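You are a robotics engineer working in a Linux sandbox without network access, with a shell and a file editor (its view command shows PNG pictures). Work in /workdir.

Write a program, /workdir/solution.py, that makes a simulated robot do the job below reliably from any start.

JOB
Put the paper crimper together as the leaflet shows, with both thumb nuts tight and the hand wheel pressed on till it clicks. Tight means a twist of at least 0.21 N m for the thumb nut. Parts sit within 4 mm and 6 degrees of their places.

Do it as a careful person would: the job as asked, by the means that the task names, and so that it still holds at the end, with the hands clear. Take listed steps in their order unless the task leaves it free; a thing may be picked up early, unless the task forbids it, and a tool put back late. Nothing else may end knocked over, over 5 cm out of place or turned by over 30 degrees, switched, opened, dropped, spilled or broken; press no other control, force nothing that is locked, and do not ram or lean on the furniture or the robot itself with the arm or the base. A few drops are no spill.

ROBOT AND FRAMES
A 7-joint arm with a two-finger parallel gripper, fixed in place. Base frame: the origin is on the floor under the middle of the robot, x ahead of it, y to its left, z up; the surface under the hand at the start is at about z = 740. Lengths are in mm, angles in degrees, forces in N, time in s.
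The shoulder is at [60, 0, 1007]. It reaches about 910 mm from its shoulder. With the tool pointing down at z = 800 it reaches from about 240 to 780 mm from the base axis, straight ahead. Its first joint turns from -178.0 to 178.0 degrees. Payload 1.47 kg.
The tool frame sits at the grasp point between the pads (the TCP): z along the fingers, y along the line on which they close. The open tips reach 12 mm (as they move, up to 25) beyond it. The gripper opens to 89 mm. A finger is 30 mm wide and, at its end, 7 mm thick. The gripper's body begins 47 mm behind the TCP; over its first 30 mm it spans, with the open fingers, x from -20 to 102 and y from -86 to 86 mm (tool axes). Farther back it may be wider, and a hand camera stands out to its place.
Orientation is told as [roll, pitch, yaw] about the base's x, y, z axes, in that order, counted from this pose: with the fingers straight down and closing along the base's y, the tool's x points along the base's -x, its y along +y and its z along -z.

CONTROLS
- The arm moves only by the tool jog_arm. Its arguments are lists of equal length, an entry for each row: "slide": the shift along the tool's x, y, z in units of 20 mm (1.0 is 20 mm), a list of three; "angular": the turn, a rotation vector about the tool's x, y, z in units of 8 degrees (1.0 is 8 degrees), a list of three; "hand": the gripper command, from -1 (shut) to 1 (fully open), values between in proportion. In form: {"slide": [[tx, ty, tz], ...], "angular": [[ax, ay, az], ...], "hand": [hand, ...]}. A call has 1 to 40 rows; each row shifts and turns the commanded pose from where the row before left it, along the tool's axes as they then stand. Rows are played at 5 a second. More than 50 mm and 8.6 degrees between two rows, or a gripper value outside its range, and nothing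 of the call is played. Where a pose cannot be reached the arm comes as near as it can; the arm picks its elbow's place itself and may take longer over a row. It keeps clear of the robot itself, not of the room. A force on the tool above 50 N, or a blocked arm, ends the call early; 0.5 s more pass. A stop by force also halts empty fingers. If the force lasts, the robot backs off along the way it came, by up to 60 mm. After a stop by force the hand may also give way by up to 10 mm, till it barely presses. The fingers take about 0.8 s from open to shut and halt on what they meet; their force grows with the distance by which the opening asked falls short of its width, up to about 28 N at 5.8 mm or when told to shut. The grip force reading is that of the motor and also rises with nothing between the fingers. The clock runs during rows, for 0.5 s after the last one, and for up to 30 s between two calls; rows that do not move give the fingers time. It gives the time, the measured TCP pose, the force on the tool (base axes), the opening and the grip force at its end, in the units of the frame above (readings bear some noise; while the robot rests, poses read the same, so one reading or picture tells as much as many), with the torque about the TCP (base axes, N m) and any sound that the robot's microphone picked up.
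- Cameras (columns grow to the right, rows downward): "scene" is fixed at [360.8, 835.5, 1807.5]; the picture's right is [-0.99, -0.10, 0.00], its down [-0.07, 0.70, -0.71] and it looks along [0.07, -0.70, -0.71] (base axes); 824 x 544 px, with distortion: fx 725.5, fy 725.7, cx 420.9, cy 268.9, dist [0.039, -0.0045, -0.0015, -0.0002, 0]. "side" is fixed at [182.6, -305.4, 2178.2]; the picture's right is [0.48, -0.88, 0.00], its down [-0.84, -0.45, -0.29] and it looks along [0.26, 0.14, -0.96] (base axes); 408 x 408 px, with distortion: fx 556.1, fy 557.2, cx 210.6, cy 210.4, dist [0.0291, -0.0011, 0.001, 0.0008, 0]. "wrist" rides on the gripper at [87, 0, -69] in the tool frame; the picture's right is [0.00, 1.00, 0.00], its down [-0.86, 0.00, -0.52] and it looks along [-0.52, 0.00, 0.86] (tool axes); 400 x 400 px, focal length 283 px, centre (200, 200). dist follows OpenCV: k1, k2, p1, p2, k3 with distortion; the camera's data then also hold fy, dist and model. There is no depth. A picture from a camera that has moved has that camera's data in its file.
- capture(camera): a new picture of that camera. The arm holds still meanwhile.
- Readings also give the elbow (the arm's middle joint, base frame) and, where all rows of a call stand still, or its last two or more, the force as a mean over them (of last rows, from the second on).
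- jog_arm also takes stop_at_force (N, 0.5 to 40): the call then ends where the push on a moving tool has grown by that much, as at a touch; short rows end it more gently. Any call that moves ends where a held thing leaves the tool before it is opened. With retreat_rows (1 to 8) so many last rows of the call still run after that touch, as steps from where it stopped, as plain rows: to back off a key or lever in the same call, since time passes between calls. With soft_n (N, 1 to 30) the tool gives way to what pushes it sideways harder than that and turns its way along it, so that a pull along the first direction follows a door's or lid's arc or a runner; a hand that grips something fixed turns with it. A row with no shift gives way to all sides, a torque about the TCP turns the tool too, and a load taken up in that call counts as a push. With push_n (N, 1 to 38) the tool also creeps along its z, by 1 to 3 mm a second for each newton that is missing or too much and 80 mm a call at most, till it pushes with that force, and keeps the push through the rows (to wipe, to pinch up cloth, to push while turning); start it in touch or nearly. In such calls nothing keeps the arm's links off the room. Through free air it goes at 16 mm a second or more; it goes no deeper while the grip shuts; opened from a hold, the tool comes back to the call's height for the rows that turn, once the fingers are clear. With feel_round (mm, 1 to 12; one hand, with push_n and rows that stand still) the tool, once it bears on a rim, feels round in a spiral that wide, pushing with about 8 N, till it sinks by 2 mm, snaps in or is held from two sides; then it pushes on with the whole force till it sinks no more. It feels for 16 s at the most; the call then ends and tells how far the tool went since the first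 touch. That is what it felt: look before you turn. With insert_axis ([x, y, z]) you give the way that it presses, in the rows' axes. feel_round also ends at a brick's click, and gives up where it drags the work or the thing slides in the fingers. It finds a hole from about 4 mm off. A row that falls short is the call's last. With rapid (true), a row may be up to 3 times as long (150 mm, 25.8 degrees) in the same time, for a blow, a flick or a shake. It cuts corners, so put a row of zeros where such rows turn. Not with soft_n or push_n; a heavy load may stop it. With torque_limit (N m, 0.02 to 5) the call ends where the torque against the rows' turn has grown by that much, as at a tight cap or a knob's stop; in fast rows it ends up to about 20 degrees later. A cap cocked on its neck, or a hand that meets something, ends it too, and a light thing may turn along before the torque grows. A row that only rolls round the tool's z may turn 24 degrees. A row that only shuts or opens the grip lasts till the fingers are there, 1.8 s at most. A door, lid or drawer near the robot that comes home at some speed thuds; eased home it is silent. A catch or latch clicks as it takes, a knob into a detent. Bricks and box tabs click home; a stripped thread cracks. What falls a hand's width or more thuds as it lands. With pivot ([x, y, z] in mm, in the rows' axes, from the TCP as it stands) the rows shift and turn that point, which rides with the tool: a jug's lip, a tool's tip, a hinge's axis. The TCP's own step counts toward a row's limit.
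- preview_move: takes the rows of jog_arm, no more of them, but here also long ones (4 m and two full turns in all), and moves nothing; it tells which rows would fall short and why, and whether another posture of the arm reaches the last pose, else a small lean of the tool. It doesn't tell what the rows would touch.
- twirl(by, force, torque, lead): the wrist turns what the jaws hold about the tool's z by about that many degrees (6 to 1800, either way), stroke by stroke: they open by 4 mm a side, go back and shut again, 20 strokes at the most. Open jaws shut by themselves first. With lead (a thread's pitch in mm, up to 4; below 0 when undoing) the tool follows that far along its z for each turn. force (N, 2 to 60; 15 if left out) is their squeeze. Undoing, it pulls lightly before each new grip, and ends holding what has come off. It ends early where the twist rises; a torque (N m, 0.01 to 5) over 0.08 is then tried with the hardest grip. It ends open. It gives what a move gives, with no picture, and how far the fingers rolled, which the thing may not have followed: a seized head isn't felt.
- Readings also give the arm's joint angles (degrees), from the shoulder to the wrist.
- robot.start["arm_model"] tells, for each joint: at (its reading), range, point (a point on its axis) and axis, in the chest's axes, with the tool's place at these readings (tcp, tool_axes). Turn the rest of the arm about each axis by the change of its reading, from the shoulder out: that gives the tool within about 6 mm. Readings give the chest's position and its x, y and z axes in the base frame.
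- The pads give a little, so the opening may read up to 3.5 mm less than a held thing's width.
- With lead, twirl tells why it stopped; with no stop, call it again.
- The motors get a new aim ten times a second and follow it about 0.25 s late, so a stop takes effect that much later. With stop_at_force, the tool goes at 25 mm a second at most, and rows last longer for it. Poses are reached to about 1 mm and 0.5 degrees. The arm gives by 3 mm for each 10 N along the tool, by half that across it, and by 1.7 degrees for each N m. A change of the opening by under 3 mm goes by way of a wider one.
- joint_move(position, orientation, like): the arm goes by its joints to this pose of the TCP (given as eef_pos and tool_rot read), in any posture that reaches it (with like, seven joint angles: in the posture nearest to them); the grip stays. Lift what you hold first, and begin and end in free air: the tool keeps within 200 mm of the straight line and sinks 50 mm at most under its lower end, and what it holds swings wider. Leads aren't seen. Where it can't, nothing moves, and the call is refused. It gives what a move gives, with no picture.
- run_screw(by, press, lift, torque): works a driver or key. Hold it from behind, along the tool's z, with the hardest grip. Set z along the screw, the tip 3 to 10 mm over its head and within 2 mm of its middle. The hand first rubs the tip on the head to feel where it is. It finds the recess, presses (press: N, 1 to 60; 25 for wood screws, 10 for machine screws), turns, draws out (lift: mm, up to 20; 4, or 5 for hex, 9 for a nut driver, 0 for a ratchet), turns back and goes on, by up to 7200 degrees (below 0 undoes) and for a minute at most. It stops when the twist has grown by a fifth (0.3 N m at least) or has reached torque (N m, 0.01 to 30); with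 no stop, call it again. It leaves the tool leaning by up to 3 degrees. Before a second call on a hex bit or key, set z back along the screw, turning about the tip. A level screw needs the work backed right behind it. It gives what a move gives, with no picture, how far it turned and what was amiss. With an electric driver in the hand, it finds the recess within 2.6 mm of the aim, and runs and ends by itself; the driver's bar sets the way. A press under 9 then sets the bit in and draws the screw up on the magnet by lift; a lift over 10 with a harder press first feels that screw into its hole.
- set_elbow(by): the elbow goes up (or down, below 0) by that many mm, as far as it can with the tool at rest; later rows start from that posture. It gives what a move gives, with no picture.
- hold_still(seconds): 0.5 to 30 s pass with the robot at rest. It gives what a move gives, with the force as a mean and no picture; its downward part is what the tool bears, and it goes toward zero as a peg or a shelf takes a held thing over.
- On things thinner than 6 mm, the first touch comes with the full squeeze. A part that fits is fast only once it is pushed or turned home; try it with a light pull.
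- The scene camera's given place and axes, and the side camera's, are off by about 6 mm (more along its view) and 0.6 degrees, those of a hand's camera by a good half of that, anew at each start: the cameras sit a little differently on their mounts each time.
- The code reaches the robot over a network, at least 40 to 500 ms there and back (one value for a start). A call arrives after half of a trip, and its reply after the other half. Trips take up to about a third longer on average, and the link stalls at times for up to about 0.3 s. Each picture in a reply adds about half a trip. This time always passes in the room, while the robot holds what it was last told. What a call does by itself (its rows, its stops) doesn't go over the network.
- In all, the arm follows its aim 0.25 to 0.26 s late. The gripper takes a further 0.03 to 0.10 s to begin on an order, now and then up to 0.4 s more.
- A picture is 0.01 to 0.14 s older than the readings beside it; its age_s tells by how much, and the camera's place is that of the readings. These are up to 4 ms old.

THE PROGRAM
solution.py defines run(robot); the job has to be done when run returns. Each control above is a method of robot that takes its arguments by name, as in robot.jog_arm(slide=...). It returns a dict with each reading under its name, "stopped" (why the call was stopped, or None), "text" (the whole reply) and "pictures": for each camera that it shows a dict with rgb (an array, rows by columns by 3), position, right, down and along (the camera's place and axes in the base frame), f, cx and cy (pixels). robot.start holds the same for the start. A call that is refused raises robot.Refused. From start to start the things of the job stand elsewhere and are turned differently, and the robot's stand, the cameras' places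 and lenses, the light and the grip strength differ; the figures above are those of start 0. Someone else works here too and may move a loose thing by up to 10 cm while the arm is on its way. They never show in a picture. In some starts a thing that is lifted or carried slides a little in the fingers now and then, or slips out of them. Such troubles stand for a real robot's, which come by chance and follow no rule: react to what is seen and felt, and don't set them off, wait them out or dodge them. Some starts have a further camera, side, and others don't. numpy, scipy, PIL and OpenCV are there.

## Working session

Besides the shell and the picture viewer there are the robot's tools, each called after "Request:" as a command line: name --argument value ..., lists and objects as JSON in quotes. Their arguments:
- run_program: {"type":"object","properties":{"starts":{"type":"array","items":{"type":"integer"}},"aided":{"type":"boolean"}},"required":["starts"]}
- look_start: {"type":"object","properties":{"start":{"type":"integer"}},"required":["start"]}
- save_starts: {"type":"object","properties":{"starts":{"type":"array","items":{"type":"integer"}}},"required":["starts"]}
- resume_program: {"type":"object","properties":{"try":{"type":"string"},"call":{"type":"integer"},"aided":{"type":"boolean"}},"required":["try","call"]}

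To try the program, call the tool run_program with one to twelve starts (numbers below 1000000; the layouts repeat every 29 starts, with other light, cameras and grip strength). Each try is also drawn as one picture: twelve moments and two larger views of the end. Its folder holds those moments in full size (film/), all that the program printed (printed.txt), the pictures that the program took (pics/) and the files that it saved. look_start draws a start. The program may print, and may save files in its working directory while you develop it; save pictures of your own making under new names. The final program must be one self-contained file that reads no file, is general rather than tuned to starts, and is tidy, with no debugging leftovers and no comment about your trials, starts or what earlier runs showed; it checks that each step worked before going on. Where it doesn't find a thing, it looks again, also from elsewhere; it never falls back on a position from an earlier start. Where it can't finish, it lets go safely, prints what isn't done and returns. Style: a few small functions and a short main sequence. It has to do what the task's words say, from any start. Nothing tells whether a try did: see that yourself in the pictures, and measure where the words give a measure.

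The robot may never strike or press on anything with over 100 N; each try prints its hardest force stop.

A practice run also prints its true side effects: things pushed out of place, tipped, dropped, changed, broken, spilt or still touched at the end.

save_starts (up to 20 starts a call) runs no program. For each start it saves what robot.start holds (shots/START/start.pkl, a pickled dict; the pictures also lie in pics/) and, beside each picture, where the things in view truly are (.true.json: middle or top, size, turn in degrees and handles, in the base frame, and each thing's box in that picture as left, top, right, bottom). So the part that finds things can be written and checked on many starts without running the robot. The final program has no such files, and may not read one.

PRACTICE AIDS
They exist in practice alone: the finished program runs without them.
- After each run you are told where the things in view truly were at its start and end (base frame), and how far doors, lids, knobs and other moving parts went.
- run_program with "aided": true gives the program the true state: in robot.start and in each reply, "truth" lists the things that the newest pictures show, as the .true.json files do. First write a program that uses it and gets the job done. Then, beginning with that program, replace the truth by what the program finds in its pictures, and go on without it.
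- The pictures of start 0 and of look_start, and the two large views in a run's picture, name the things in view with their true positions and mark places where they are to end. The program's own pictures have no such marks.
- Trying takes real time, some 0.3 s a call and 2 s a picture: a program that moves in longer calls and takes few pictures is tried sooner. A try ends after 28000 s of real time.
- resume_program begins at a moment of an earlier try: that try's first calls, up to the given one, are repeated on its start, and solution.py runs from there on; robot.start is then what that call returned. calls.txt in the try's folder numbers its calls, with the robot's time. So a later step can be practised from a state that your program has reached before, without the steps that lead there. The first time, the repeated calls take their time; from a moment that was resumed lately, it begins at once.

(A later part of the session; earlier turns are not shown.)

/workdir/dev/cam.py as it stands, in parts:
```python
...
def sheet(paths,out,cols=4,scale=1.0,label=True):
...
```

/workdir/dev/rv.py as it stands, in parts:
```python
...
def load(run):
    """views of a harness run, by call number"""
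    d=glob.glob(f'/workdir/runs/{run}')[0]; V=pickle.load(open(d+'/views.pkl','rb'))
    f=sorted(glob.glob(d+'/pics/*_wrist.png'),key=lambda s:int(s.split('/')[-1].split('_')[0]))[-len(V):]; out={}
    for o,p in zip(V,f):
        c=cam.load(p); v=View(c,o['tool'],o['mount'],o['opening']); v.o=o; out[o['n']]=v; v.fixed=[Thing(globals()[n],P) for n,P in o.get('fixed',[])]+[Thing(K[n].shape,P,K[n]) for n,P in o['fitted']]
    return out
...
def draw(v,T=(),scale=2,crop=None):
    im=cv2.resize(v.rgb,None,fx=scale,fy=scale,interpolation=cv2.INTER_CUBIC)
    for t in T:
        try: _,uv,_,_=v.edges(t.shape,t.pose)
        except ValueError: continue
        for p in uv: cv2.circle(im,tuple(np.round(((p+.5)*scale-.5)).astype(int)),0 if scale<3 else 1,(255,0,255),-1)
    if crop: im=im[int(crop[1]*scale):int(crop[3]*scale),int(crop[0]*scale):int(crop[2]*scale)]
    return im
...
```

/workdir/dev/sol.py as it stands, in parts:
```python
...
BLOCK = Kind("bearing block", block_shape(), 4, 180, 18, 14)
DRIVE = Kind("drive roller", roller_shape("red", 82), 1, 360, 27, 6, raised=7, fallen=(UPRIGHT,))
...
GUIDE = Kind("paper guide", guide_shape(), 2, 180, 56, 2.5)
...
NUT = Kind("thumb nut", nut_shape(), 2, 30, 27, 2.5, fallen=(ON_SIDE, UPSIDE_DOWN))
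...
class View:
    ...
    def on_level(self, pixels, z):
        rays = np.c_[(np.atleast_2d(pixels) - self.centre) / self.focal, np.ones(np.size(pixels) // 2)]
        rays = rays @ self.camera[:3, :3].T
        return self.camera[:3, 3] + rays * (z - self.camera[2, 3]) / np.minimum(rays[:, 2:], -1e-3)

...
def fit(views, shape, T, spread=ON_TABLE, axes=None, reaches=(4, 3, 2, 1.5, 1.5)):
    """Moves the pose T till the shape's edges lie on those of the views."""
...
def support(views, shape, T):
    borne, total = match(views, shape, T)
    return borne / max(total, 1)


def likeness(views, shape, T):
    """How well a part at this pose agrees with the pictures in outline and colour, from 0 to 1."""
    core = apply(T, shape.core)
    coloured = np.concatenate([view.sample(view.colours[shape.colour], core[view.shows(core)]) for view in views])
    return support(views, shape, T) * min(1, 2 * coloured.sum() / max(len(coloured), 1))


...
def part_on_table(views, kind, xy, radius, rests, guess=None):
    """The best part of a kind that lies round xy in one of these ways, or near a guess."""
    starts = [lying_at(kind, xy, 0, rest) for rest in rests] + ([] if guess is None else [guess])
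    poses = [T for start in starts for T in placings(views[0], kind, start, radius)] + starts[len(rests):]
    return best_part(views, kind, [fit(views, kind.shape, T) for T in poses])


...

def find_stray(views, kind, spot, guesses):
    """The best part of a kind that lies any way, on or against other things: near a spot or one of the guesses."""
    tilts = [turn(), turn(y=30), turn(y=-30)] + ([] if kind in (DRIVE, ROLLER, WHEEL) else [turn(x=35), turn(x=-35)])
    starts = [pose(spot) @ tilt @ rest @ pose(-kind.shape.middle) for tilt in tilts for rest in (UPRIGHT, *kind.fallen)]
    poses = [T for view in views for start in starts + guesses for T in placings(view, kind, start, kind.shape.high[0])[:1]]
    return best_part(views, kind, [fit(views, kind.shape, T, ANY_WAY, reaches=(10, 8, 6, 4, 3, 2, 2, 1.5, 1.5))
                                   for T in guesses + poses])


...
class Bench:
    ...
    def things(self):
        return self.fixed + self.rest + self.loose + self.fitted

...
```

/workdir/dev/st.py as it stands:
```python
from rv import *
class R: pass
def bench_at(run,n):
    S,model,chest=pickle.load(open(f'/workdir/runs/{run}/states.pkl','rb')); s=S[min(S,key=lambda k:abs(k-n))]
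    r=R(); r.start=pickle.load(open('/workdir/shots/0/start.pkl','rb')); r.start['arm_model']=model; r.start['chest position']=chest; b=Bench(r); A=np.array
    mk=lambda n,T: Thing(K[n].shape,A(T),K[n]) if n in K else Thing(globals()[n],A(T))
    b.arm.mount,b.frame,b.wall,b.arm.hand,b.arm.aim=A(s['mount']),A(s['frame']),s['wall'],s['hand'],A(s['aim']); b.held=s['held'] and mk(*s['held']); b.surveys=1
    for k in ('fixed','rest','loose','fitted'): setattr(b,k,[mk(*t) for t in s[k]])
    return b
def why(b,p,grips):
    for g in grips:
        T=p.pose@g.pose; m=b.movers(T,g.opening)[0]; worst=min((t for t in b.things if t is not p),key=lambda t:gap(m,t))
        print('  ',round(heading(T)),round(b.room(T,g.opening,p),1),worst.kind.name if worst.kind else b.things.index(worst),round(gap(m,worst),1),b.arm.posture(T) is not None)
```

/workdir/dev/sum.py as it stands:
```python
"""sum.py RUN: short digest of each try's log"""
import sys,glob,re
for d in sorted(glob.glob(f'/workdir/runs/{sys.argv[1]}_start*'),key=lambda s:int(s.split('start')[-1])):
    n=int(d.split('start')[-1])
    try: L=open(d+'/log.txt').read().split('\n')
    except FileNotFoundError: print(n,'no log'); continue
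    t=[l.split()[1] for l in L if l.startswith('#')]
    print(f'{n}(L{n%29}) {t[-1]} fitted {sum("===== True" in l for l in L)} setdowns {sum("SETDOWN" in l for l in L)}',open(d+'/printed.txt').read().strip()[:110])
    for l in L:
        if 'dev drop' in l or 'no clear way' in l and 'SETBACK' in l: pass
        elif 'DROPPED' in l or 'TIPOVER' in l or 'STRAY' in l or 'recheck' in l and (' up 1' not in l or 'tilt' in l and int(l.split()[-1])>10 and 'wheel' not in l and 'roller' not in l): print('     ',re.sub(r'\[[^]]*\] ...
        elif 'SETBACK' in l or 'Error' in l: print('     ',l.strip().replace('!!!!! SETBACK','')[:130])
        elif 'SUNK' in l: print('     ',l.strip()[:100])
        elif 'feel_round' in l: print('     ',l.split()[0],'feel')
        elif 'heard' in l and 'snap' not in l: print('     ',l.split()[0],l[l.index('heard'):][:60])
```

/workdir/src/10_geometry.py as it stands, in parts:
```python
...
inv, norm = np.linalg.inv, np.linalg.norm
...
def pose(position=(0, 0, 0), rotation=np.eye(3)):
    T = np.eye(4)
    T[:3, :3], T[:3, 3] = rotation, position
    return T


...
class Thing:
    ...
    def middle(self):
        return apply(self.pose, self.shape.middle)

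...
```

Request:
run_program --starts '[198,199,200,201,202,203,204,205,206,207]' --aided true

```text
start 198: the program ran to its end; ended at 530 s after 290 calls; force stops 0; side effects: none; picture: runs/018_start198/film.png
truly, at the start (base frame, mm): bearing block middle [699.0, 49.0, 754.0], turned 137.0 degrees; bearing block middle [417.0, 131.0, 754.0], turned -88.0 degrees; bearing block middle [696.0, 134.0, 754.0], turned 47.0 degrees; bearing block middle [762.0, 198.0, 754.0], turned 67.0 degrees; drive roller middle [527.0, 141.0, 761.0], turned 174.0 degrees; top roller middle [591.0, 144.0, 761.0], turned 174.0 degrees; paper guide middle [718.0, -188.0, 748.0], turned 77.0 degrees; paper guide middle [494.0, -205.0, 748.0], turned 152.0 degrees; bridge plate middle [555.0, -353.0, 750.0], turned -54.0 degrees; thumb nut middle [635.0, -193.0, 747.0], turned 17.0 degrees; thumb nut middle [458.0, -62.0, 747.0], turned 26.0 degrees; hand wheel middle [672.0, -363.0, 758.0], turned 78.0 degrees; black straw middle [473.0, 313.0, 745.0], turned -91.0 degrees; black straw middle [520.0, 321.0, 745.0], turned -88.0 degrees; blue straw middle [567.0, 315.0, 745.0], turned -91.0 degrees; wooden bead middle [470.0, 418.0, 747.0], turned 0.0 degrees
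truly, at the end (base frame, mm): bearing block middle [618.0, -111.0, 772.0], turned 90.0 degrees; bearing block middle [617.0, -11.0, 772.0], turned -90.0 degrees; bearing block middle [506.0, 45.0, 749.0], turned 38.0 degrees; bearing block middle [762.0, 198.0, 754.0], turned 67.0 degrees; drive roller middle [617.0, -72.0, 780.0], turned 0.0 degrees; top roller middle [591.0, 144.0, 761.0], turned 174.0 degrees; paper guide middle [718.0, -188.0, 748.0], turned 77.0 degrees; paper guide middle [494.0, -205.0, 748.0], turned 152.0 degrees; bridge plate middle [555.0, -353.0, 750.0], turned -54.0 degrees; thumb nut middle [635.0, -193.0, 747.0], turned 17.0 degrees; thumb nut middle [458.0, -62.0, 747.0], turned 26.0 degrees; hand wheel middle [672.0, -363.0, 758.0], turned 78.0 degrees; roller rest middle [559.0, 148.0, 751.0], turned -96.0 degrees; black straw middle [473.0, 313.0, 745.0], turned -91.0 degrees
Stopped: the bearing block is no longer there. Not done: bearing block, bearing block, top roller, paper guide, paper guide, bridge plate, thumb nut, thumb nut, hand wheel

start 199: the program ran to its end; ended at 1968 s after 735 calls; force stops 0; side effects: cr block1 was dropped, not set down; cr guide0 was dropped, not set down; picture: runs/018_start199/film.png
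truly, at the start (base frame, mm): bearing block middle [745.0, 105.0, 754.0], turned -41.0 degrees; bearing block middle [513.0, 229.0, 754.0], turned -92.0 degrees; bearing block middle [499.0, 179.0, 754.0], turned -27.0 degrees; bearing block middle [723.0, 62.0, 754.0], turned -79.0 degrees; drive roller middle [572.0, 350.0, 761.0], turned 167.0 degrees; top roller middle [637.0, 346.0, 761.0], turned 167.0 degrees; paper guide middle [778.0, -191.0, 748.0], turned 110.0 degrees; paper guide middle [469.0, 77.0, 748.0], turned 93.0 degrees; bridge plate middle [574.0, -7.0, 750.0], turned -36.0 degrees; thumb nut middle [544.0, -184.0, 747.0], turned -93.0 degrees; thumb nut middle [742.0, 235.0, 747.0], turned -145.0 degrees; hand wheel middle [680.0, -159.0, 758.0], turned 92.0 degrees
truly, at the end (base frame, mm): bearing block middle [619.0, 90.0, 800.0], turned 90.0 degrees; bearing block middle [618.0, 90.0, 772.0], turned -90.0 degrees; bearing block middle [618.0, 190.0, 772.0], turned -89.0 degrees; bearing block middle [619.0, 191.0, 800.0], turned -90.0 degrees; drive roller middle [619.0, 132.0, 780.0], turned -180.0 degrees; top roller middle [619.0, 141.0, 808.0], turned 0.0 degrees; paper guide middle [576.0, 140.0, 792.0], turned -90.0 degrees; paper guide middle [661.0, 140.0, 792.0], turned 90.0 degrees; bridge plate middle [618.0, 140.0, 825.0], turned -90.0 degrees; thumb nut middle [597.0, 190.0, 842.0], turned -139.0 degrees; thumb nut middle [607.0, 117.0, 848.0], turned -174.0 degrees; hand wheel middle [680.0, -159.0, 758.0], turned 92.0 degrees
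Stopped: the thumb nut is no longer there. Not done: thumb nut, hand wheel

start 200: the program ran to its end; ended at 1312 s after 625 calls; force stops 0; side effects: none; picture: runs/018_start200/film.png
truly, at the start (base frame, mm): bearing block middle [752.0, 169.0, 754.0], turned -97.0 degrees; bearing block middle [730.0, 20.0, 754.0], turned 49.0 degrees; bearing block middle [548.0, -87.0, 754.0], turned -81.0 degrees; bearing block middle [701.0, 294.0, 754.0], turned -123.0 degrees; drive roller middle [401.0, 193.0, 761.0], turned 180.0 degrees; top roller middle [465.0, 202.0, 761.0], turned 180.0 degrees; paper guide middle [741.0, 81.0, 748.0], turned 88.0 degrees; paper guide middle [352.0, -100.0, 748.0], turned 143.0 degrees; bridge plate middle [671.0, -121.0, 750.0], turned 142.0 degrees; thumb nut middle [866.0, -224.0, 747.0], turned 15.0 degrees; thumb nut middle [450.0, -17.0, 747.0], turned 6.0 degrees; hand wheel middle [617.0, -252.0, 758.0], turned 130.0 degrees; roller rest middle [432.0, 202.0, 751.0], turned -90.0 degrees
truly, at the end (base frame, mm): bearing block middle [618.0, -10.0, 800.0], turned 90.0 degrees; bearing block middle [618.0, -10.0, 772.0], turned 90.0 degrees; bearing block middle [618.0, 90.0, 772.0], turned -90.0 degrees; bearing block middle [618.0, 90.0, 800.0], turned -90.0 degrees; drive roller middle [618.0, 31.0, 780.0], turned -180.0 degrees; top roller middle [619.0, 40.0, 808.0], turned -180.0 degrees; paper guide middle [576.0, 40.0, 792.0], turned 90.0 degrees; paper guide middle [661.0, 40.0, 792.0], turned 90.0 degrees; bridge plate middle [619.0, 40.0, 825.0], turned 90.0 degrees; thumb nut middle [591.0, 148.0, 753.0], turned 144.0 degrees; thumb nut middle [597.0, 90.0, 848.0],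 turned -22.0 degrees; hand wheel middle [617.0, -252.0, 758.0], turned 130.0 degrees; roller rest middle [433.0, 202.0, 751.0], turned -90.0 degrees
Stopped: the thumb nut has not come up. Not done: thumb nut, thumb nut, hand wheel

start 201: the program ran to its end; ended at 1851 s after 623 calls; force stops 0; side effects: none; picture: runs/018_start201/film.png
truly, at the start (base frame, mm): bearing block middle [511.0, 27.0, 754.0], turned -65.0 degrees; bearing block middle [528.0, -225.0, 754.0], turned -25.0 degrees; bearing block middle [741.0, 8.0, 754.0], turned -94.0 degrees; bearing block middle [380.0, 88.0, 754.0], turned 142.0 degrees; drive roller middle [600.0, 103.0, 761.0], turned 155.0 degrees; top roller middle [663.0, 85.0, 761.0], turned 155.0 degrees; paper guide middle [584.0, -477.0, 748.0], turned -121.0 degrees; paper guide middle [610.0, -250.0, 748.0], turned 111.0 degrees; bridge plate middle [397.0, -144.0, 750.0], turned 114.0 degrees; thumb nut middle [675.0, -14.0, 747.0], turned -140.0 degrees; thumb nut middle [662.0, -431.0, 747.0], turned -155.0 degrees; hand wheel middle [745.0, -300.0, 758.0], turned 92.0 degrees; roller rest middle [633.0, 99.0, 751.0], turned -115.0 degrees; black straw middle [473.0, 263.0, 745.0], turned -91.0 degrees; black straw middle [520.0, 271.0, 745.0], turned -88.0 degrees; blue straw middle [567.0, 265.0, 745.0], turned -91.0 degrees
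truly, at the end (base frame, mm): bearing block middle [617.0, -159.0, 772.0], turned -90.0 degrees; bearing block middle [618.0, -59.0, 800.0], turned -90.0 degrees; bearing block middle [642.0, -123.0, 764.0], turned 177.0 degrees; bearing block middle [617.0, -60.0, 772.0], turned 90.0 degrees; drive roller middle [618.0, -119.0, 780.0], turned 180.0 degrees; top roller middle [663.0, 85.0, 761.0], turned 155.0 degrees; paper guide middle [584.0, -477.0, 748.0], turned -121.0 degrees; paper guide middle [610.0, -250.0, 748.0], turned 111.0 degrees; bridge plate middle [397.0, -144.0, 750.0], turned 114.0 degrees; thumb nut middle [675.0, -14.0, 747.0], turned -140.0 degrees; thumb nut middle [662.0, -431.0, 747.0], turned -155.0 degrees; hand wheel middle [745.0, -300.0, 758.0], turned 92.0 degrees; roller rest middle [633.0, 99.0, 751.0], turned -115.0 degrees; black straw middle [473.0, 263.0, 745.0], turned -91.0 degrees; black straw middle [520.0, 271.0, 745.0], turned -88.0 degrees; blue straw middle [567.0, 265.0, 745.0], turned -91.0 degrees
Stopped: no bearing block is to be seen. Not done: bearing block, top roller, paper guide, paper guide, bridge plate, thumb nut, thumb nut, hand wheel

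start 202: the program ran to its end; ended at 1385 s after 493 calls; force stops 0; side effects: none; picture: runs/018_start202/film.png
truly, at the start (base frame, mm): bearing block middle [463.0, -90.0, 754.0], turned -84.0 degrees; bearing block middle [678.0, -7.0, 754.0], turned -174.0 degrees; bearing block middle [731.0, -261.0, 754.0], turned -141.0 degrees; bearing block middle [362.0, -58.0, 754.0], turned 148.0 degrees; drive roller middle [540.0, 86.0, 761.0], turned 178.0 degrees; top roller middle [604.0, 94.0, 761.0], turned 178.0 degrees; paper guide middle [461.0, -13.0, 748.0], turned 157.0 degrees; paper guide middle [405.0, -293.0, 748.0], turned 71.0 degrees; bridge plate middle [422.0, -176.0, 750.0], turned 21.0 degrees; thumb nut middle [790.0, -441.0, 747.0], turned 110.0 degrees; thumb nut middle [716.0, -114.0, 747.0], turned -1.0 degrees; hand wheel middle [595.0, -243.0, 758.0], turned 105.0 degrees; roller rest middle [571.0, 95.0, 751.0], turned -92.0 degrees; black straw middle [473.0, 263.0, 745.0], turned -91.0 degrees; black straw middle [520.0, 271.0, 745.0], turned -88.0 degrees
truly, at the end (base frame, mm): bearing block middle [605.0, -138.0, 759.0], turned -66.0 degrees; bearing block middle [618.0, -160.0, 782.0], turned -90.0 degrees; bearing block middle [618.0, -160.0, 810.0], turned -90.0 degrees; bearing block middle [619.0, -60.0, 772.0], turned 90.0 degrees; drive roller middle [540.0, 86.0, 761.0], turned 178.0 degrees; top roller middle [604.0, 94.0, 761.0], turned 178.0 degrees; paper guide middle [461.0, -13.0, 748.0], turned 157.0 degrees; paper guide middle [405.0, -293.0, 748.0], turned 71.0 degrees; bridge plate middle [422.0, -176.0, 750.0], turned 21.0 degrees; thumb nut middle [790.0, -441.0, 747.0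], turned 110.0 degrees; thumb nut middle [716.0, -114.0, 747.0], turned -1.0 degrees; hand wheel middle [595.0, -243.0, 758.0], turned 105.0 degrees; roller rest middle [571.0, 95.0, 751.0], turned -92.0 degrees; black straw middle [473.0, 263.0, 745.0], turned -91.0 degrees; black straw middle [520.0, 271.0, 745.0], turned -88.0 degrees; blue straw middle [567.0, 265.0, 745.0], turned -91.0 degrees
Stopped: the fingers missed the bearing block. Not done: bearing block, drive roller, bearing block, bearing block, top roller, paper guide, paper guide, bridge plate, thumb nut, thumb nut, hand wheel

start 203: the program ran to its end; ended at 2027 s after 837 calls; force stops 0; side effects: none; picture: runs/018_start203/film.png
truly, at the start (base frame, mm): bearing block middle [684.0, 116.0, 754.0], turned 135.0 degrees; bearing block middle [655.0, -195.0, 754.0], turned 73.0 degrees; bearing block middle [768.0, 174.0, 754.0], turned 125.0 degrees; bearing block middle [458.0, 101.0, 754.0], turned 76.0 degrees; drive roller middle [544.0, 105.0, 761.0], turned 173.0 degrees; top roller middle [609.0, 108.0, 761.0], turned 173.0 degrees; paper guide middle [354.0, -126.0, 748.0], turned -98.0 degrees; paper guide middle [420.0, -8.0, 748.0], turned -5.0 degrees; bridge plate middle [417.0, -362.0, 750.0], turned -2.0 degrees; thumb nut middle [684.0, -300.0, 747.0], turned -6.0 degrees; thumb nut middle [730.0, -190.0, 747.0], turned 57.0 degrees; hand wheel middle [699.0, -356.0, 758.0], turned 81.0 degrees
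truly, at the end (base frame, mm): bearing block middle [618.0, -9.0, 800.0], turned 90.0 degrees; bearing block middle [618.0, -110.0, 772.0], turned 90.0 degrees; bearing block middle [618.0, -110.0, 800.0], turned -90.0 degrees; bearing block middle [618.0, -9.0, 772.0], turned 90.0 degrees; drive roller middle [618.0, -71.0, 780.0], turned 180.0 degrees; top roller middle [618.0, -60.0, 808.0], turned -180.0 degrees; paper guide middle [662.0, -60.0, 792.0], turned -90.0 degrees; paper guide middle [575.0, -60.0, 792.0], turned -90.0 degrees; bridge plate middle [619.0, -60.0, 825.0], turned -90.0 degrees; thumb nut middle [597.0, -10.0, 842.0], turned -163.0 degrees; thumb nut middle [639.0, -110.0, 842.0], turned -31.0 degrees; hand wheel middle [618.0, -142.0, 780.0], turned 1.0 degrees; roller rest middle [576.0, 112.0, 751.0], turned -97.0 degrees; black straw middle [473.0, 313.0, 745.0], turned -91.0 degrees
The paper crimper is put together.

start 204: the program ran to its end; ended at 1239 s after 519 calls; force stops 0; side effects: cr block3 was dropped, not set down; cr drive was dropped, not set down; cr block0 was dropped, not set down; picture: runs/018_start204/film.png
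truly, at the start (base frame, mm): bearing block middle [420.0, -201.0, 754.0], turned -27.0 degrees; bearing block middle [689.0, 95.0, 754.0], turned -153.0 degrees; bearing block middle [373.0, 28.0, 754.0], turned -107.0 degrees; bearing block middle [737.0, -11.0, 754.0], turned 163.0 degrees; drive roller middle [491.0, 100.0, 761.0], turned -178.0 degrees; top roller middle [554.0, 112.0, 761.0], turned -178.0 degrees; paper guide middle [324.0, -222.0, 748.0], turned -94.0 degrees; paper guide middle [461.0, -23.0, 748.0], turned 32.0 degrees; bridge plate middle [598.0, -229.0, 750.0], turned 131.0 degrees; thumb nut middle [697.0, -198.0, 747.0], turned -98.0 degrees; thumb nut middle [717.0, -357.0, 747.0], turned -156.0 degrees; hand wheel middle [799.0, -330.0, 758.0], turned 66.0 degrees
truly, at the end (base frame, mm): bearing block middle [380.0, -157.0, 749.0], turned -171.0 degrees; bearing block middle [618.0, -110.0, 772.0], turned -91.0 degrees; bearing block middle [618.0, -10.0, 772.0], turned -89.0 degrees; bearing block middle [528.0, -132.0, 749.0], turned -141.0 degrees; drive roller middle [618.0, -70.0, 780.0], turned 0.0 degrees; top roller middle [380.0, 117.0, 753.0], turned -150.0 degrees; paper guide middle [324.0, -222.0, 748.0], turned -94.0 degrees; paper guide middle [461.0, -23.0, 748.0], turned 32.0 degrees; bridge plate middle [598.0, -229.0, 750.0], turned 131.0 degrees; thumb nut middle [697.0, -198.0, 747.0], turned -98.0 degrees; thumb nut middle [717.0, -357.0, 747.0], turned -156.0 degrees; hand wheel middle [799.0, -330.0, 758.0], turned 66.0 degrees; roller rest middle [621.0, 164.0, 751.0], turned -74.0 degrees; black straw middle [473.0, 313.0, 745.0], turned -91.0 degrees
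Stopped: the bearing block is no longer there. Not done: bearing block, bearing block, top roller, paper guide, paper guide, bridge plate, thumb nut, thumb nut, hand wheel

start 205: the program ran to its end; ended at 1501 s after 651 calls; force stops 0; side effects: none; picture: runs/018_start205/film.png
truly, at the start (base frame, mm): bearing block middle [682.0, 144.0, 754.0], turned -101.0 degrees; bearing block middle [564.0, -215.0, 754.0], turned 117.0 degrees; bearing block middle [625.0, 197.0, 754.0], turned -84.0 degrees; bearing block middle [712.0, 73.0, 754.0], turned -177.0 degrees; drive roller middle [504.0, 141.0, 761.0], turned 176.0 degrees; top roller middle [568.0, 147.0, 761.0], turned 176.0 degrees; paper guide middle [689.0, -429.0, 748.0], turned 82.0 degrees; paper guide middle [475.0, -299.0, 748.0], turned -48.0 degrees; bridge plate middle [419.0, -88.0, 750.0], turned -90.0 degrees; thumb nut middle [725.0, -30.0, 747.0], turned -18.0 degrees; thumb nut middle [698.0, -256.0, 747.0], turned -101.0 degrees; hand wheel middle [679.0, -196.0, 758.0], turned 58.0 degrees; roller rest middle [536.0, 149.0, 751.0], turned -94.0 degrees
truly, at the end (base frame, mm): bearing block middle [618.0, -109.0, 800.0], turned -91.0 degrees; bearing block middle [618.0, -9.0, 772.0], turned 90.0 degrees; bearing block middle [618.0, -110.0, 772.0], turned -90.0 degrees; bearing block middle [618.0, -9.0, 800.0], turned -90.0 degrees; drive roller middle [618.0, -71.0, 780.0], turned -180.0 degrees; top roller middle [619.0, -60.0, 808.0], turned 0.0 degrees; paper guide middle [536.0, -86.0, 755.0], turned 15.0 degrees; paper guide middle [661.0, -59.0, 792.0], turned -90.0 degrees; bridge plate middle [618.0, -60.0, 825.0], turned -90.0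 degrees; thumb nut middle [639.0, -110.0, 842.0], turned 168.0 degrees; thumb nut middle [597.0, -10.0, 842.0], turned -74.0 degrees; hand wheel middle [618.0, -142.0, 780.0], turned 179.0 degrees; roller rest middle [536.0, 149.0, 751.0], turned -94.0 degrees; black straw middle [473.0, 313.0, 745.0], turned -91.0 degrees
The paper crimper is put together.

start 206: the program ran to its end; ended at 1355 s after 530 calls; force stops 0; side effects: none; picture: runs/018_start206/film.png
truly, at the start (base frame, mm): bearing block middle [496.0, 74.0, 754.0], turned 129.0 degrees; bearing block middle [700.0, -42.0, 754.0], turned 101.0 degrees; bearing block middle [733.0, -115.0, 754.0], turned 9.0 degrees; bearing block middle [731.0, 143.0, 754.0], turned -51.0 degrees; drive roller middle [553.0, 35.0, 761.0], turned -180.0 degrees; top roller middle [617.0, 45.0, 761.0], turned -180.0 degrees; paper guide middle [646.0, -378.0, 748.0], turned -92.0 degrees; paper guide middle [468.0, -478.0, 748.0], turned 97.0 degrees; bridge plate middle [468.0, -139.0, 750.0], turned -5.0 degrees; thumb nut middle [682.0, -279.0, 747.0], turned -13.0 degrees; thumb nut middle [640.0, -57.0, 747.0], turned -139.0 degrees; hand wheel middle [581.0, -304.0, 758.0], turned 70.0 degrees
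truly, at the end (base frame, mm): bearing block middle [617.0, -109.0, 772.0], turned 90.0 degrees; bearing block middle [618.0, -210.0, 772.0], turned 90.0 degrees; bearing block middle [618.0, -109.0, 800.0], turned 90.0 degrees; bearing block middle [619.0, -210.0, 800.0], turned 90.0 degrees; drive roller middle [618.0, -171.0, 780.0], turned -180.0 degrees; top roller middle [618.0, -160.0, 808.0], turned 0.0 degrees; paper guide middle [575.0, -160.0, 792.0], turned 92.0 degrees; paper guide middle [662.0, -160.0, 792.0], turned 90.0 degrees; bridge plate middle [618.0, -160.0, 825.0], turned -90.0 degrees; thumb nut middle [639.0, -210.0, 842.0], turned -18.0 degrees; thumb nut middle [597.0, -110.0, 842.0], turned 100.0 degrees; hand wheel middle [618.0, -242.0, 780.0], turned 2.0 degrees; roller rest middle [584.0, 45.0, 751.0], turned -90.0 degrees; black straw middle [473.0, 213.0, 745.0], turned -91.0 degrees; black straw middle [520.0, 221.0, 745.0], turned -88.0 degrees; blue straw middle [567.0, 215.0, 745.0], turned -91.0 degrees
The paper crimper is put together.

start 207: the program ran to its end; ended at 1579 s after 603 calls; force stops 0; side effects: none; picture: runs/018_start207/film.png
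truly, at the start (base frame, mm): bearing block middle [745.0, 21.0, 754.0], turned -9.0 degrees; bearing block middle [377.0, 132.0, 754.0], turned -37.0 degrees; bearing block middle [664.0, 215.0, 754.0], turned 107.0 degrees; bearing block middle [442.0, 100.0, 754.0], turned 89.0 degrees; drive roller middle [525.0, 113.0, 761.0], turned 177.0 degrees; top roller middle [589.0, 120.0, 761.0], turned 177.0 degrees; paper guide middle [722.0, -402.0, 748.0], turned 35.0 degrees; paper guide middle [728.0, -182.0, 748.0], turned -161.0 degrees; bridge plate middle [513.0, -123.0, 750.0], turned 147.0 degrees; thumb nut middle [726.0, 84.0, 747.0], turned 128.0 degrees; thumb nut middle [403.0, -153.0, 747.0], turned 16.0 degrees; hand wheel middle [613.0, -225.0, 758.0], turned 70.0 degrees; roller rest middle [557.0, 122.0, 751.0], turned -93.0 degrees; black straw middle [473.0, 313.0, 745.0], turned -91.0 degrees; black straw middle [520.0, 321.0, 745.0], turned -88.0 degrees
truly, at the end (base frame, mm): bearing block middle [617.0, -110.0, 800.0], turned -90.0 degrees; bearing block middle [617.0, -9.0, 772.0], turned -90.0 degrees; bearing block middle [618.0, -9.0, 800.0], turned 90.0 degrees; bearing block middle [618.0, -110.0, 772.0], turned 90.0 degrees; drive roller middle [617.0, -71.0, 780.0], turned -180.0 degrees; top roller middle [618.0, -62.0, 808.0], turned 180.0 degrees; paper guide middle [531.0, -43.0, 754.0], turned 90.0 degrees; paper guide middle [661.0, -60.0, 792.0], turned 92.0 degrees; bridge plate middle [618.0, -60.0, 825.0], turned 90.0 degrees; thumb nut middle [639.0, -110.0, 842.0], turned 48.0 degrees; thumb nut middle [597.0, -10.0, 842.0], turned -19.0 degrees; hand wheel middle [618.0, -142.0, 780.0], turned 0.0 degrees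; roller rest middle [557.0, 122.0, 751.0], turned -93.0 degrees; black straw middle [473.0, 313.0, 745.0], turned -91.0 degrees
The paper crimper is put together.
```

```bash
cd /workdir; python dev/sum.py 018 | sed 's/^ *//; s/find_stray //; s/bearing //; s/thumb //; s/paper //; s/ TRUE//; s/\. / /g; s/  */ /g' | cut -c1-100 | python -c "
import sys,re
last=None
for l in sys.stdin:
    k=re.sub(r'[-\d.]+','',l)
    seen=globals().setdefault('S',{})
    if '(L' in l: seen.clear()
    seen[k]=seen.get(k,0)+1
    if seen[k]<=2 or 'DROPPED' in l: print(l,end='')
"
```

```text
198(L24) t530 fitted 3 setdowns 2 Stopped: the block is no longer there Not done: bearing block, bea
#95 heard: thud 
@95 DROPPED pass block at [ 4 59 167.]
@113 recheck True block up 0 err [ 0.2 -0.1 -0.1] tilt 90
@130 recheck False block up 0 err [-2 -0.2 -0.1] tilt 90
@130 the block is no longer there
@145 STRAY block spot [-113 108 14.] -> up 0.00 s0.85 err [ 0.3 0 -0.1] tilt 9
@148 recheck True block up -0 err [ 0.6 0.4 -0.1] tilt 90
@163 recheck False block up 0 err [ 1 -0.2 -0.1] tilt 90
@163 the block is no longer there
@182 recheck False block up 0 err [ 1 -0.2 -0.1] tilt 90
199(L25) t1968 fitted 10 setdowns 9 Stopped: the nut is no longer there Not done: thumb nut, hand wh
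#38 feel
#54 heard: thud 
@54 DROPPED pass block at [-45 7 167.]
@68 STRAY block spot [-137 99 114.] -> up -0.98 s0.00 err [ -39.1 46.3 -122.9] 
@74 recheck True block up 0 err [0.9 1.2 0 ] tilt 180
@81 recheck True block up -0 err [-0.7 -1.5 0 ] tilt 180
@97 recheck True block up -0 err [-0 -1.1 0.1] tilt 90
@102 recheck True block up -0 err [-0.4 -0.6 0.1] tilt 90
@282 DROPPED pass guide at [-11 -78 153.]
@297 STRAY guide spot [ -23 -150 26.] -> up -0.95 s0.77 err [-0.7 -0.6 -0.3] tilt 16
@300 recheck True guide up -1 err [-1 -0.8 -0.3] tilt 161
@314 recheck True guide up -1 err [ 1.3 0.6 -0 ] tilt 180
@333 recheck True guide up 0 err [ 17.5 -2.3 -19.8] tilt 0
@363 DROPPED pass guide at [-54 -71 153.]
@378 STRAY guide spot [-46 -63 26.] -> up 0.98 s0.73 err [ 0.3 -0 -0.5] tilt 11
@395 recheck True guide up 1 err [-4.9 -5 7 ] tilt 11
@406 the fingers missed the guide
@468 DROPPED tilt bridge plate at [ -87 -222 84.]
@555 DROPPED pass nut at [ 2 -26 154.]
@567 STRAY nut spot [-14 -22 94.] -> up -0.03 s0.35 err [ 1.5 -1 11.9] tilt 90
@579 recheck False nut up 0 err [ 127.2 -269.7 88.7] tilt 0
@579 the nut is no longer there
@594 STRAY nut spot [-146 343 6.] -> up 0.18 s0.43 err [ 122.3 -272.7 96.9] tilt
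@599 recheck False nut up 0 err [ 72.8 -278 88.7] tilt 0
@599 the nut is no longer there
@614 STRAY nut spot [-142 355 6.] -> up -0.12 s0.39 err [ 128.3 -291.2 103.8] til
@635 STRAY nut spot [-98 368 6.] -> up -0.10 s0.38 err [ 72.9 -319.3 103.8] tilt 0
@673 STRAY nut spot [-146 366 6.] -> up -0.04 s0.37 err [ 127.4 -306.9 104.2] til
@726 STRAY nut spot [-170 423 118.] -> up 0.20 s0.31 err [ 146.6 -374.5 -12.6] tilt
200(L26) t1312 fitted 9 setdowns 8 Stopped: the nut has not come up Not done: thumb nut, thumb nut, 
@195 DROPPED pass guide at [-45 5 152.]
@210 STRAY guide spot [-25 49 94.] -> up 0.90 s0.32 err [ 82.5 -33.6 -38.6] tilt 0
@240 DROPPED pass guide at [-55 2 152.]
@312 DROPPED seat nut at [-21 50 155.]
@326 STRAY nut spot [-21 46 106.] -> up 0.87 s0.77 err [-0.1 -0.4 -0.5] tilt 29
#368 feel
@368 the nut does not go in
@389 STRAY nut spot [-19 47 106.] -> up 1.00 s0.82 err [ 0.2 -0.1 -0.5] tilt 0
#409 feel
@409 the nut does not go in
@444 the nut has slid in the fingers
#549 heard: thud 
@549 DROPPED pass nut at [-30 90 155.]
@571 the nut has not come up
@586 STRAY nut spot [-21 50 110.] -> up 1.00 s0.81 err [ 0.1 -0.1 -0.3] tilt 0
@596 the nut has not come up
201(L27) t1851 fitted 4 setdowns 2 Stopped: no block is to be seen Not done: bearing block, top roll
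#29 heard: thud 
@29 DROPPED seat block at [ 0 51 167.]
@43 STRAY block spot [ 0 55 42.] -> up 1.00 s0.85 err [ 0.7 0.5 -0.2] tilt 0
@55 DROPPED seat block at [ -1 -50 167.]
@66 STRAY block spot [ 3 -50 90.] -> up 0.90 s0.73 err [ 0.7 0.5 -0.8] tilt 26
@77 the fingers missed the block
#111 feel
@111 the block does not go in
@203 DROPPED pass block at [ 4 -62 165.]
@248 STRAY block spot [-24 301 118.] -> up 1.00 s0.00 err [ 2.7 2.8 -46.5] tilt 0
@248 no block is to be seen
@258 STRAY block spot [-56 341 102.] -> up 1.00 s0.00 err [ -0.8 4.2 -34.8] tilt 0
@294 STRAY block spot [-20 309 118.] -> up 1.00 s0.00 err [ -0.6 1.2 -52 ] tilt 0
@294 no block is to be seen
@303 STRAY block spot [-38 358 98.] -> up 1.00 s0.00 err [ -0.6 1.2 -28 ] tilt 0
@445 STRAY block spot [ -9 351 118.] -> up 1.00 s0.00 err [ -0.6 1.2 -28 ] tilt 0
@492 STRAY block spot [ 64 229 30.] -> up 1.00 s0.00 err [ -0.6 1.2 -28 ] tilt 0
@586 STRAY block spot [-112 336 118.] -> up 1.00 s0.00 err [ -3.2 0.8 -42.3] til
202(L28) t1384 fitted 1 setdowns 1 Stopped: the fingers missed the block Not done: bearing block, dr
@50 DROPPED pass block at [ -0 -51 168.]
@61 STRAY block spot [-16 -35 14.] -> up -0.00 s0.77 err [ 0.4 -0.3 -0.6] tilt 90
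@84 the block is not in its place
@96 STRAY block spot [ 1 -46 50.] -> up 1.00 s0.79 err [ 0.9 -0.4 -0.3] tilt 3
@106 the fingers missed the block
@122 recheck True block up -0 err [ 6.8 -2.7 9.9] tilt 90
@149 DROPPED seat block at [ 0 -50 166.]
@163 STRAY block spot [ 0 -50 82.] -> up 1.00 s0.58 err [ 1.2 -0.7 0 ] tilt 2
@186 STRAY block spot [ -0 -48 78.] -> up 1.00 s0.72 err [ 0.6 -0.4 -0 ] tilt 2
@195 STRAY block spot [ 2 106 118.] -> up 1.00 s0.60 err [-0 -0.1 1.4] tilt 2
@204 the fingers missed the block
@217 STRAY block spot [ -1 -55 22.] -> up 1.00 s0.59 err [-0 -0.7 -0.2] tilt 2
@307 STRAY block spot [ -6 106 118.] -> up 1.00 s0.48 err [ 1.8 -38.1 9.3] tilt 2
@364 STRAY block spot [-10 106 118.] -> up 0.95 s0.61 err [ 3 -35.6 10.1] tilt 3
@367 recheck True block up 0 err [0.3 4.6 9.9] tilt 90
203(L0) t2027 fitted 12 setdowns 10 The crimper is put together.
@133 DROPPED pass block at [ 12 -2 168.]
@147 STRAY block spot [32 26 46.] -> up 0.56 s0.55 err [ 1.1 -1 0.5] tilt 57
@171 STRAY block spot [32 24 46.] -> up -0.53 s0.61 err [ 0.6 -0.8 0 ] tilt 57
@174 recheck True block up -1 err [ 0 -1 0.] tilt 57
@176 the fingers met something beside the block
@190 STRAY block spot [30 29 58.] -> up 0.05 s0.43 err [ 6.6 -6.5 -7 ] tilt 53
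@211 STRAY block spot [32 20 50.] -> up 0.60 s0.73 err [ 0.4 -0.4 -0.4] tilt 53
@215 recheck True block up 1 err [-0.1 -0.2 -0.4] tilt 53
@242 DROPPED seat block at [ 1 -50 167.]
@253 STRAY block spot [ -3 -50 70.] -> up 1.00 s0.78 err [-0.4 -0.3 0.2] tilt 0
@267 DROPPED pass top roller at [ -1 26 159.]
@278 STRAY top roller spot [-17 6 74.] -> up 0.99 s0.49 err [ 0.5 0.9 -3.1] tilt 80
@302 STRAY top roller spot [-24 -4 66.] -> up 0.98 s0.67 err [ 0 -0.2 -0.5] tilt 80
@311 the held thing left the tool; the commanded pose is now the measured one
@324 STRAY top roller spot [-18 -3 62.] -> up 0.98 s0.70 err [-0.5 -0 -0.6] tilt 78
@332 the top roller has not come up
@346 STRAY top roller spot [-20 -5 66.] -> up 0.80 s0.68 err [-0.3 0.1 -0.1] tilt 77
@376 the top roller has slid in the fingers
@410 DROPPED seat top roller at [ -1 0 158.]
@456 the top roller has slid in the fingers
@551 DROPPED tilt bridge plate at [-201 -303 84.]
@578 DROPPED tilt bridge plate at [-199 -303 85.]
@629 DROPPED seat nut at [-20 50 155.]
@643 STRAY nut spot [-20 50 106.] -> up 1.00 s0.83 err [-0.1 -0.4 -0.6] tilt 0
@653 the nut has not come up
@686 DROPPED pass nut at [ 4 72 155.]
@705 recheck True nut up -1 err [-0.2 -0.6 -0.6] tilt 180
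@724 recheck True nut up -0 err [ 1.1 -0.2 -0.3] tilt 90
204(L1) t1238 fitted 3 setdowns 7 Stopped: the block is no longer there Not done: bearing block, bea
@51 the block has slid in the fingers
@82 DROPPED pass block at [ -6 -49 167.]
@106 DROPPED seat block at [ -2 -50 166.]
@117 STRAY block spot [ -2 -54 94.] -> up 0.92 s0.84 err [ 0.6 -0.3 0.2] tilt 22
#128 heard: thud 
@128 DROPPED pass block at [ 69 8 167.]
@143 recheck True block up -1 err [ 0.4 -0.3 -0 ] tilt 180
@160 recheck True block up -0 err [ 0.4 -0.8 -0.1] tilt 90
#191 feel
@191 the block does not go in
@210 STRAY block spot [ -1 -55 34.] -> up 1.00 s0.82 err [ 0.7 -0.3 -0.1] tilt 0
@223 DROPPED pass drive roller at [-37 50 160.]
@236 STRAY drive roller spot [-45 106 14.] -> up 0.88 s0.81 err [ 0.3 -1.1 0.2] tilt 90
@259 STRAY drive roller spot [-48 100 18.] -> up 0.99 s0.79 err [ 0.3 -1 -0.5] tilt 90
@300 the drive roller is no longer there
#348 heard: thud 
@348 DROPPED pass block at [-34 20 167.]
@364 recheck True block up 0 err [-0 -0 -0.1] tilt 90
@380 recheck False block up 0 err [ 0 0.5 -0.1] tilt 90
@380 the block is no longer there
@397 recheck False block up 0 err [ 0.2 -0.6 -0.1] tilt 90
@397 the block is no longer there
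205(L2) t1501 fitted 12 setdowns 8 The crimper is put together.
@75 the drive roller has slid in the fingers
@124 the fingers missed the block
#149 heard: thud 
@149 DROPPED pass block at [ 3 75 167.]
@256 DROPPED pass guide at [ 49 3 151.]
@332 the guide has slid in the fingers
@383 DROPPED tilt bridge plate at [-200 -28 85.]
@401 recheck True bridge plate up -1 err [ 0.5 -0.1 0 ] tilt 180
@418 recheck True bridge plate up -0 err [0.6 0.4 0 ] tilt 90
@441 DROPPED tilt bridge plate at [-162 -25 85.]
@467 DROPPED pass bridge plate at [ -3 -1 158.]
@480 STRAY bridge plate spot [-103 3 42.] -> up -0.96 s0.52 err [ 3.2 -0.7 -15.5] til
@494 DROPPED tilt bridge plate at [-133 9 85.]
@513 tip_over TIPOVER bridge plate True
@513 the bridge plate could not be gripped
@527 STRAY bridge plate spot [-123 -14 10.] -> up 0.95 s0.91 err [-0.1 -0.3 0.1] tilt 17
@530 recheck True bridge plate up 1 err [ 0.1 -0.3 0.1] tilt 17
206(L3) t1355 fitted 12 setdowns 3 The crimper is put together.
@29 DROPPED seat block at [ -0 50 167.]
@43 STRAY block spot [-0 54 42.] -> up 1.00 s0.85 err [-0.3 -0.1 0.2] tilt 0
@97 DROPPED seat block at [ 1 50 167.]
@108 STRAY block spot [-3 54 70.] -> up 1.00 s0.86 err [-0 0.4 0.2] tilt 0
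@122 DROPPED pass block at [ 19 7 167.]
@133 STRAY block spot [31 27 62.] -> up 0.81 s0.52 err [ 0.4 0.8 -4.3] tilt 39
@157 STRAY block spot [32 28 54.] -> up 0.78 s0.73 err [-0.3 0.6 -0 ] tilt 39
@160 recheck True block up 1 err [ 0.2 0.4 -0 ] tilt 39
@206 DROPPED seat top roller at [ -0 0 159.]
@219 STRAY top roller spot [-0 4 70.] -> up 1.00 s0.73 err [0.8 0.6 0.5] tilt 90
@252 DROPPED pass guide at [-35 -39 153.]
#278 heard: thud 
@278 DROPPED pass guide at [-61 -58 153.]
#304 heard: thud 
@304 DROPPED seat guide at [-49 -0 152.]
@318 STRAY guide spot [ 23 100 10.] -> up 1.00 s0.40 err [ 2.4 0.1 -10 ] tilt 43
@341 STRAY guide spot [-48 -4 50.] -> up 0.74 s0.67 err [ 0.2 0.5 -0.2] tilt 43
@344 recheck True guide up 1 err [ 0.3 0.5 -0.2] tilt 43
@360 recheck True guide up -0 err [-0.3 0.1 0 ] tilt 90
@406 DROPPED pass bridge plate at [-29 3 158.]
207(L4) t1579 fitted 12 setdowns 7 The crimper is put together.
@140 DROPPED seat top roller at [ -0 -1 159.]
@154 STRAY top roller spot [-0 3 70.] -> up 1.00 s0.67 err [ 0.5 -0.3 -0.9] tilt 90
@222 DROPPED pass bridge plate at [ 13 24 158.]
@236 STRAY bridge plate spot [-87 -28 30.] -> up 0.92 s0.92 err [ 0.1 0.6 -0.3] tilt 23
@242 recheck True bridge plate up 1 err [ 0.2 0.6 -0.3] tilt 23
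@265 DROPPED pass bridge plate at [-36 0 159.]
@279 recheck True bridge plate up -1 err [ 0.1 1.2 -0 ] tilt 180
@296 recheck True bridge plate up -0 err [0.6 1 0 ] tilt 90
@343 DROPPED seat nut at [-22 50 156.]
@354 STRAY nut spot [-22 50 106.] -> up 1.00 s0.83 err [ 0.3 -0.1 -0.7] tilt 0
@364 the nut has not come up
@410 the nut is no longer there
#475 heard: thud 
@475 DROPPED pass hand wheel at [ -0 -93 159.]
#505 heard: thud 
@505 DROPPED pass hand wheel at [ 78 -98 159.]
@552 DROPPED seat hand wheel at [ 0 -87 159.]
```

```bash
cd /workdir/dev && cat > t22.py <<'E'
from st import *
ims=[]
for run,n,kind in (('018_start198',130,BLOCK),('018_start198',163,BLOCK),('018_start204',380,BLOCK),('018_start204',300,DRIVE),('018_start207',410,NUT),('018_start199',333,GUIDE),('018_start199',81,BLOCK),('018_start199',579,NUT)):
    v=load(run)[n]; v.screens+=v.fixed
    c=v.on_level((200,200),750)[0]; p=min((t for t in things(v) if t.kind is kind and not any(np.allclose(t.pose,P) for _,P in v.o['fitted'])),key=lambda t:norm(t.middle-c))
    s=part_on_table([v],kind,p.middle[:2],20,() if kind.raised else (None,*kind.fallen),p.pose)
    T=fit([v],kind.shape,p.pose)
    print(run,n,'guess %.2f %.2f'%(support([v],kind.shape,T),likeness([v],kind.shape,T)),'best %.2f %.2f'%(support([v],kind.shape,s.pose),s.score),s.pose[2,:3],p.pose[2,:3])
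    ims.append(draw(v,[p],1))
cam.sheet(ims,'../v/a.png',4,1,False)
E
python t22.py
```

```text
018_start198 130 guess 0.28 0.07 best 0.40 0.29 [-1.  0. -0.] [0. 1. 0.]
018_start198 163 guess 0.77 0.09 best 0.31 0.24 [-1.  0. -0.] [0. 1. 0.]
018_start204 380 guess 0.80 0.16 best 0.33 0.16 [-0.  0. -1.] [0. 1. 0.]
018_start204 300 guess 0.22 0.06 best 0.36 0.36 [0. 0. 1.] [0. 0. 1.]
018_start207 410 guess 0.02 0.00 best 0.00 0.00 [0. 1. 0.] [-0.  0.  1.]
018_start199 333 guess 0.12 0.12 best 0.50 0.50 [-0. -1.  0.] [ 0. -1.  0.]
018_start199 81 guess 0.49 0.49 best 0.58 0.58 [-1.  0. -0.] [ 1. -0.  0.]
018_start199 579 guess 0.19 0.19 best 0.32 0.32 [-0.  1.  0.] [-0.  1.  0.]
```

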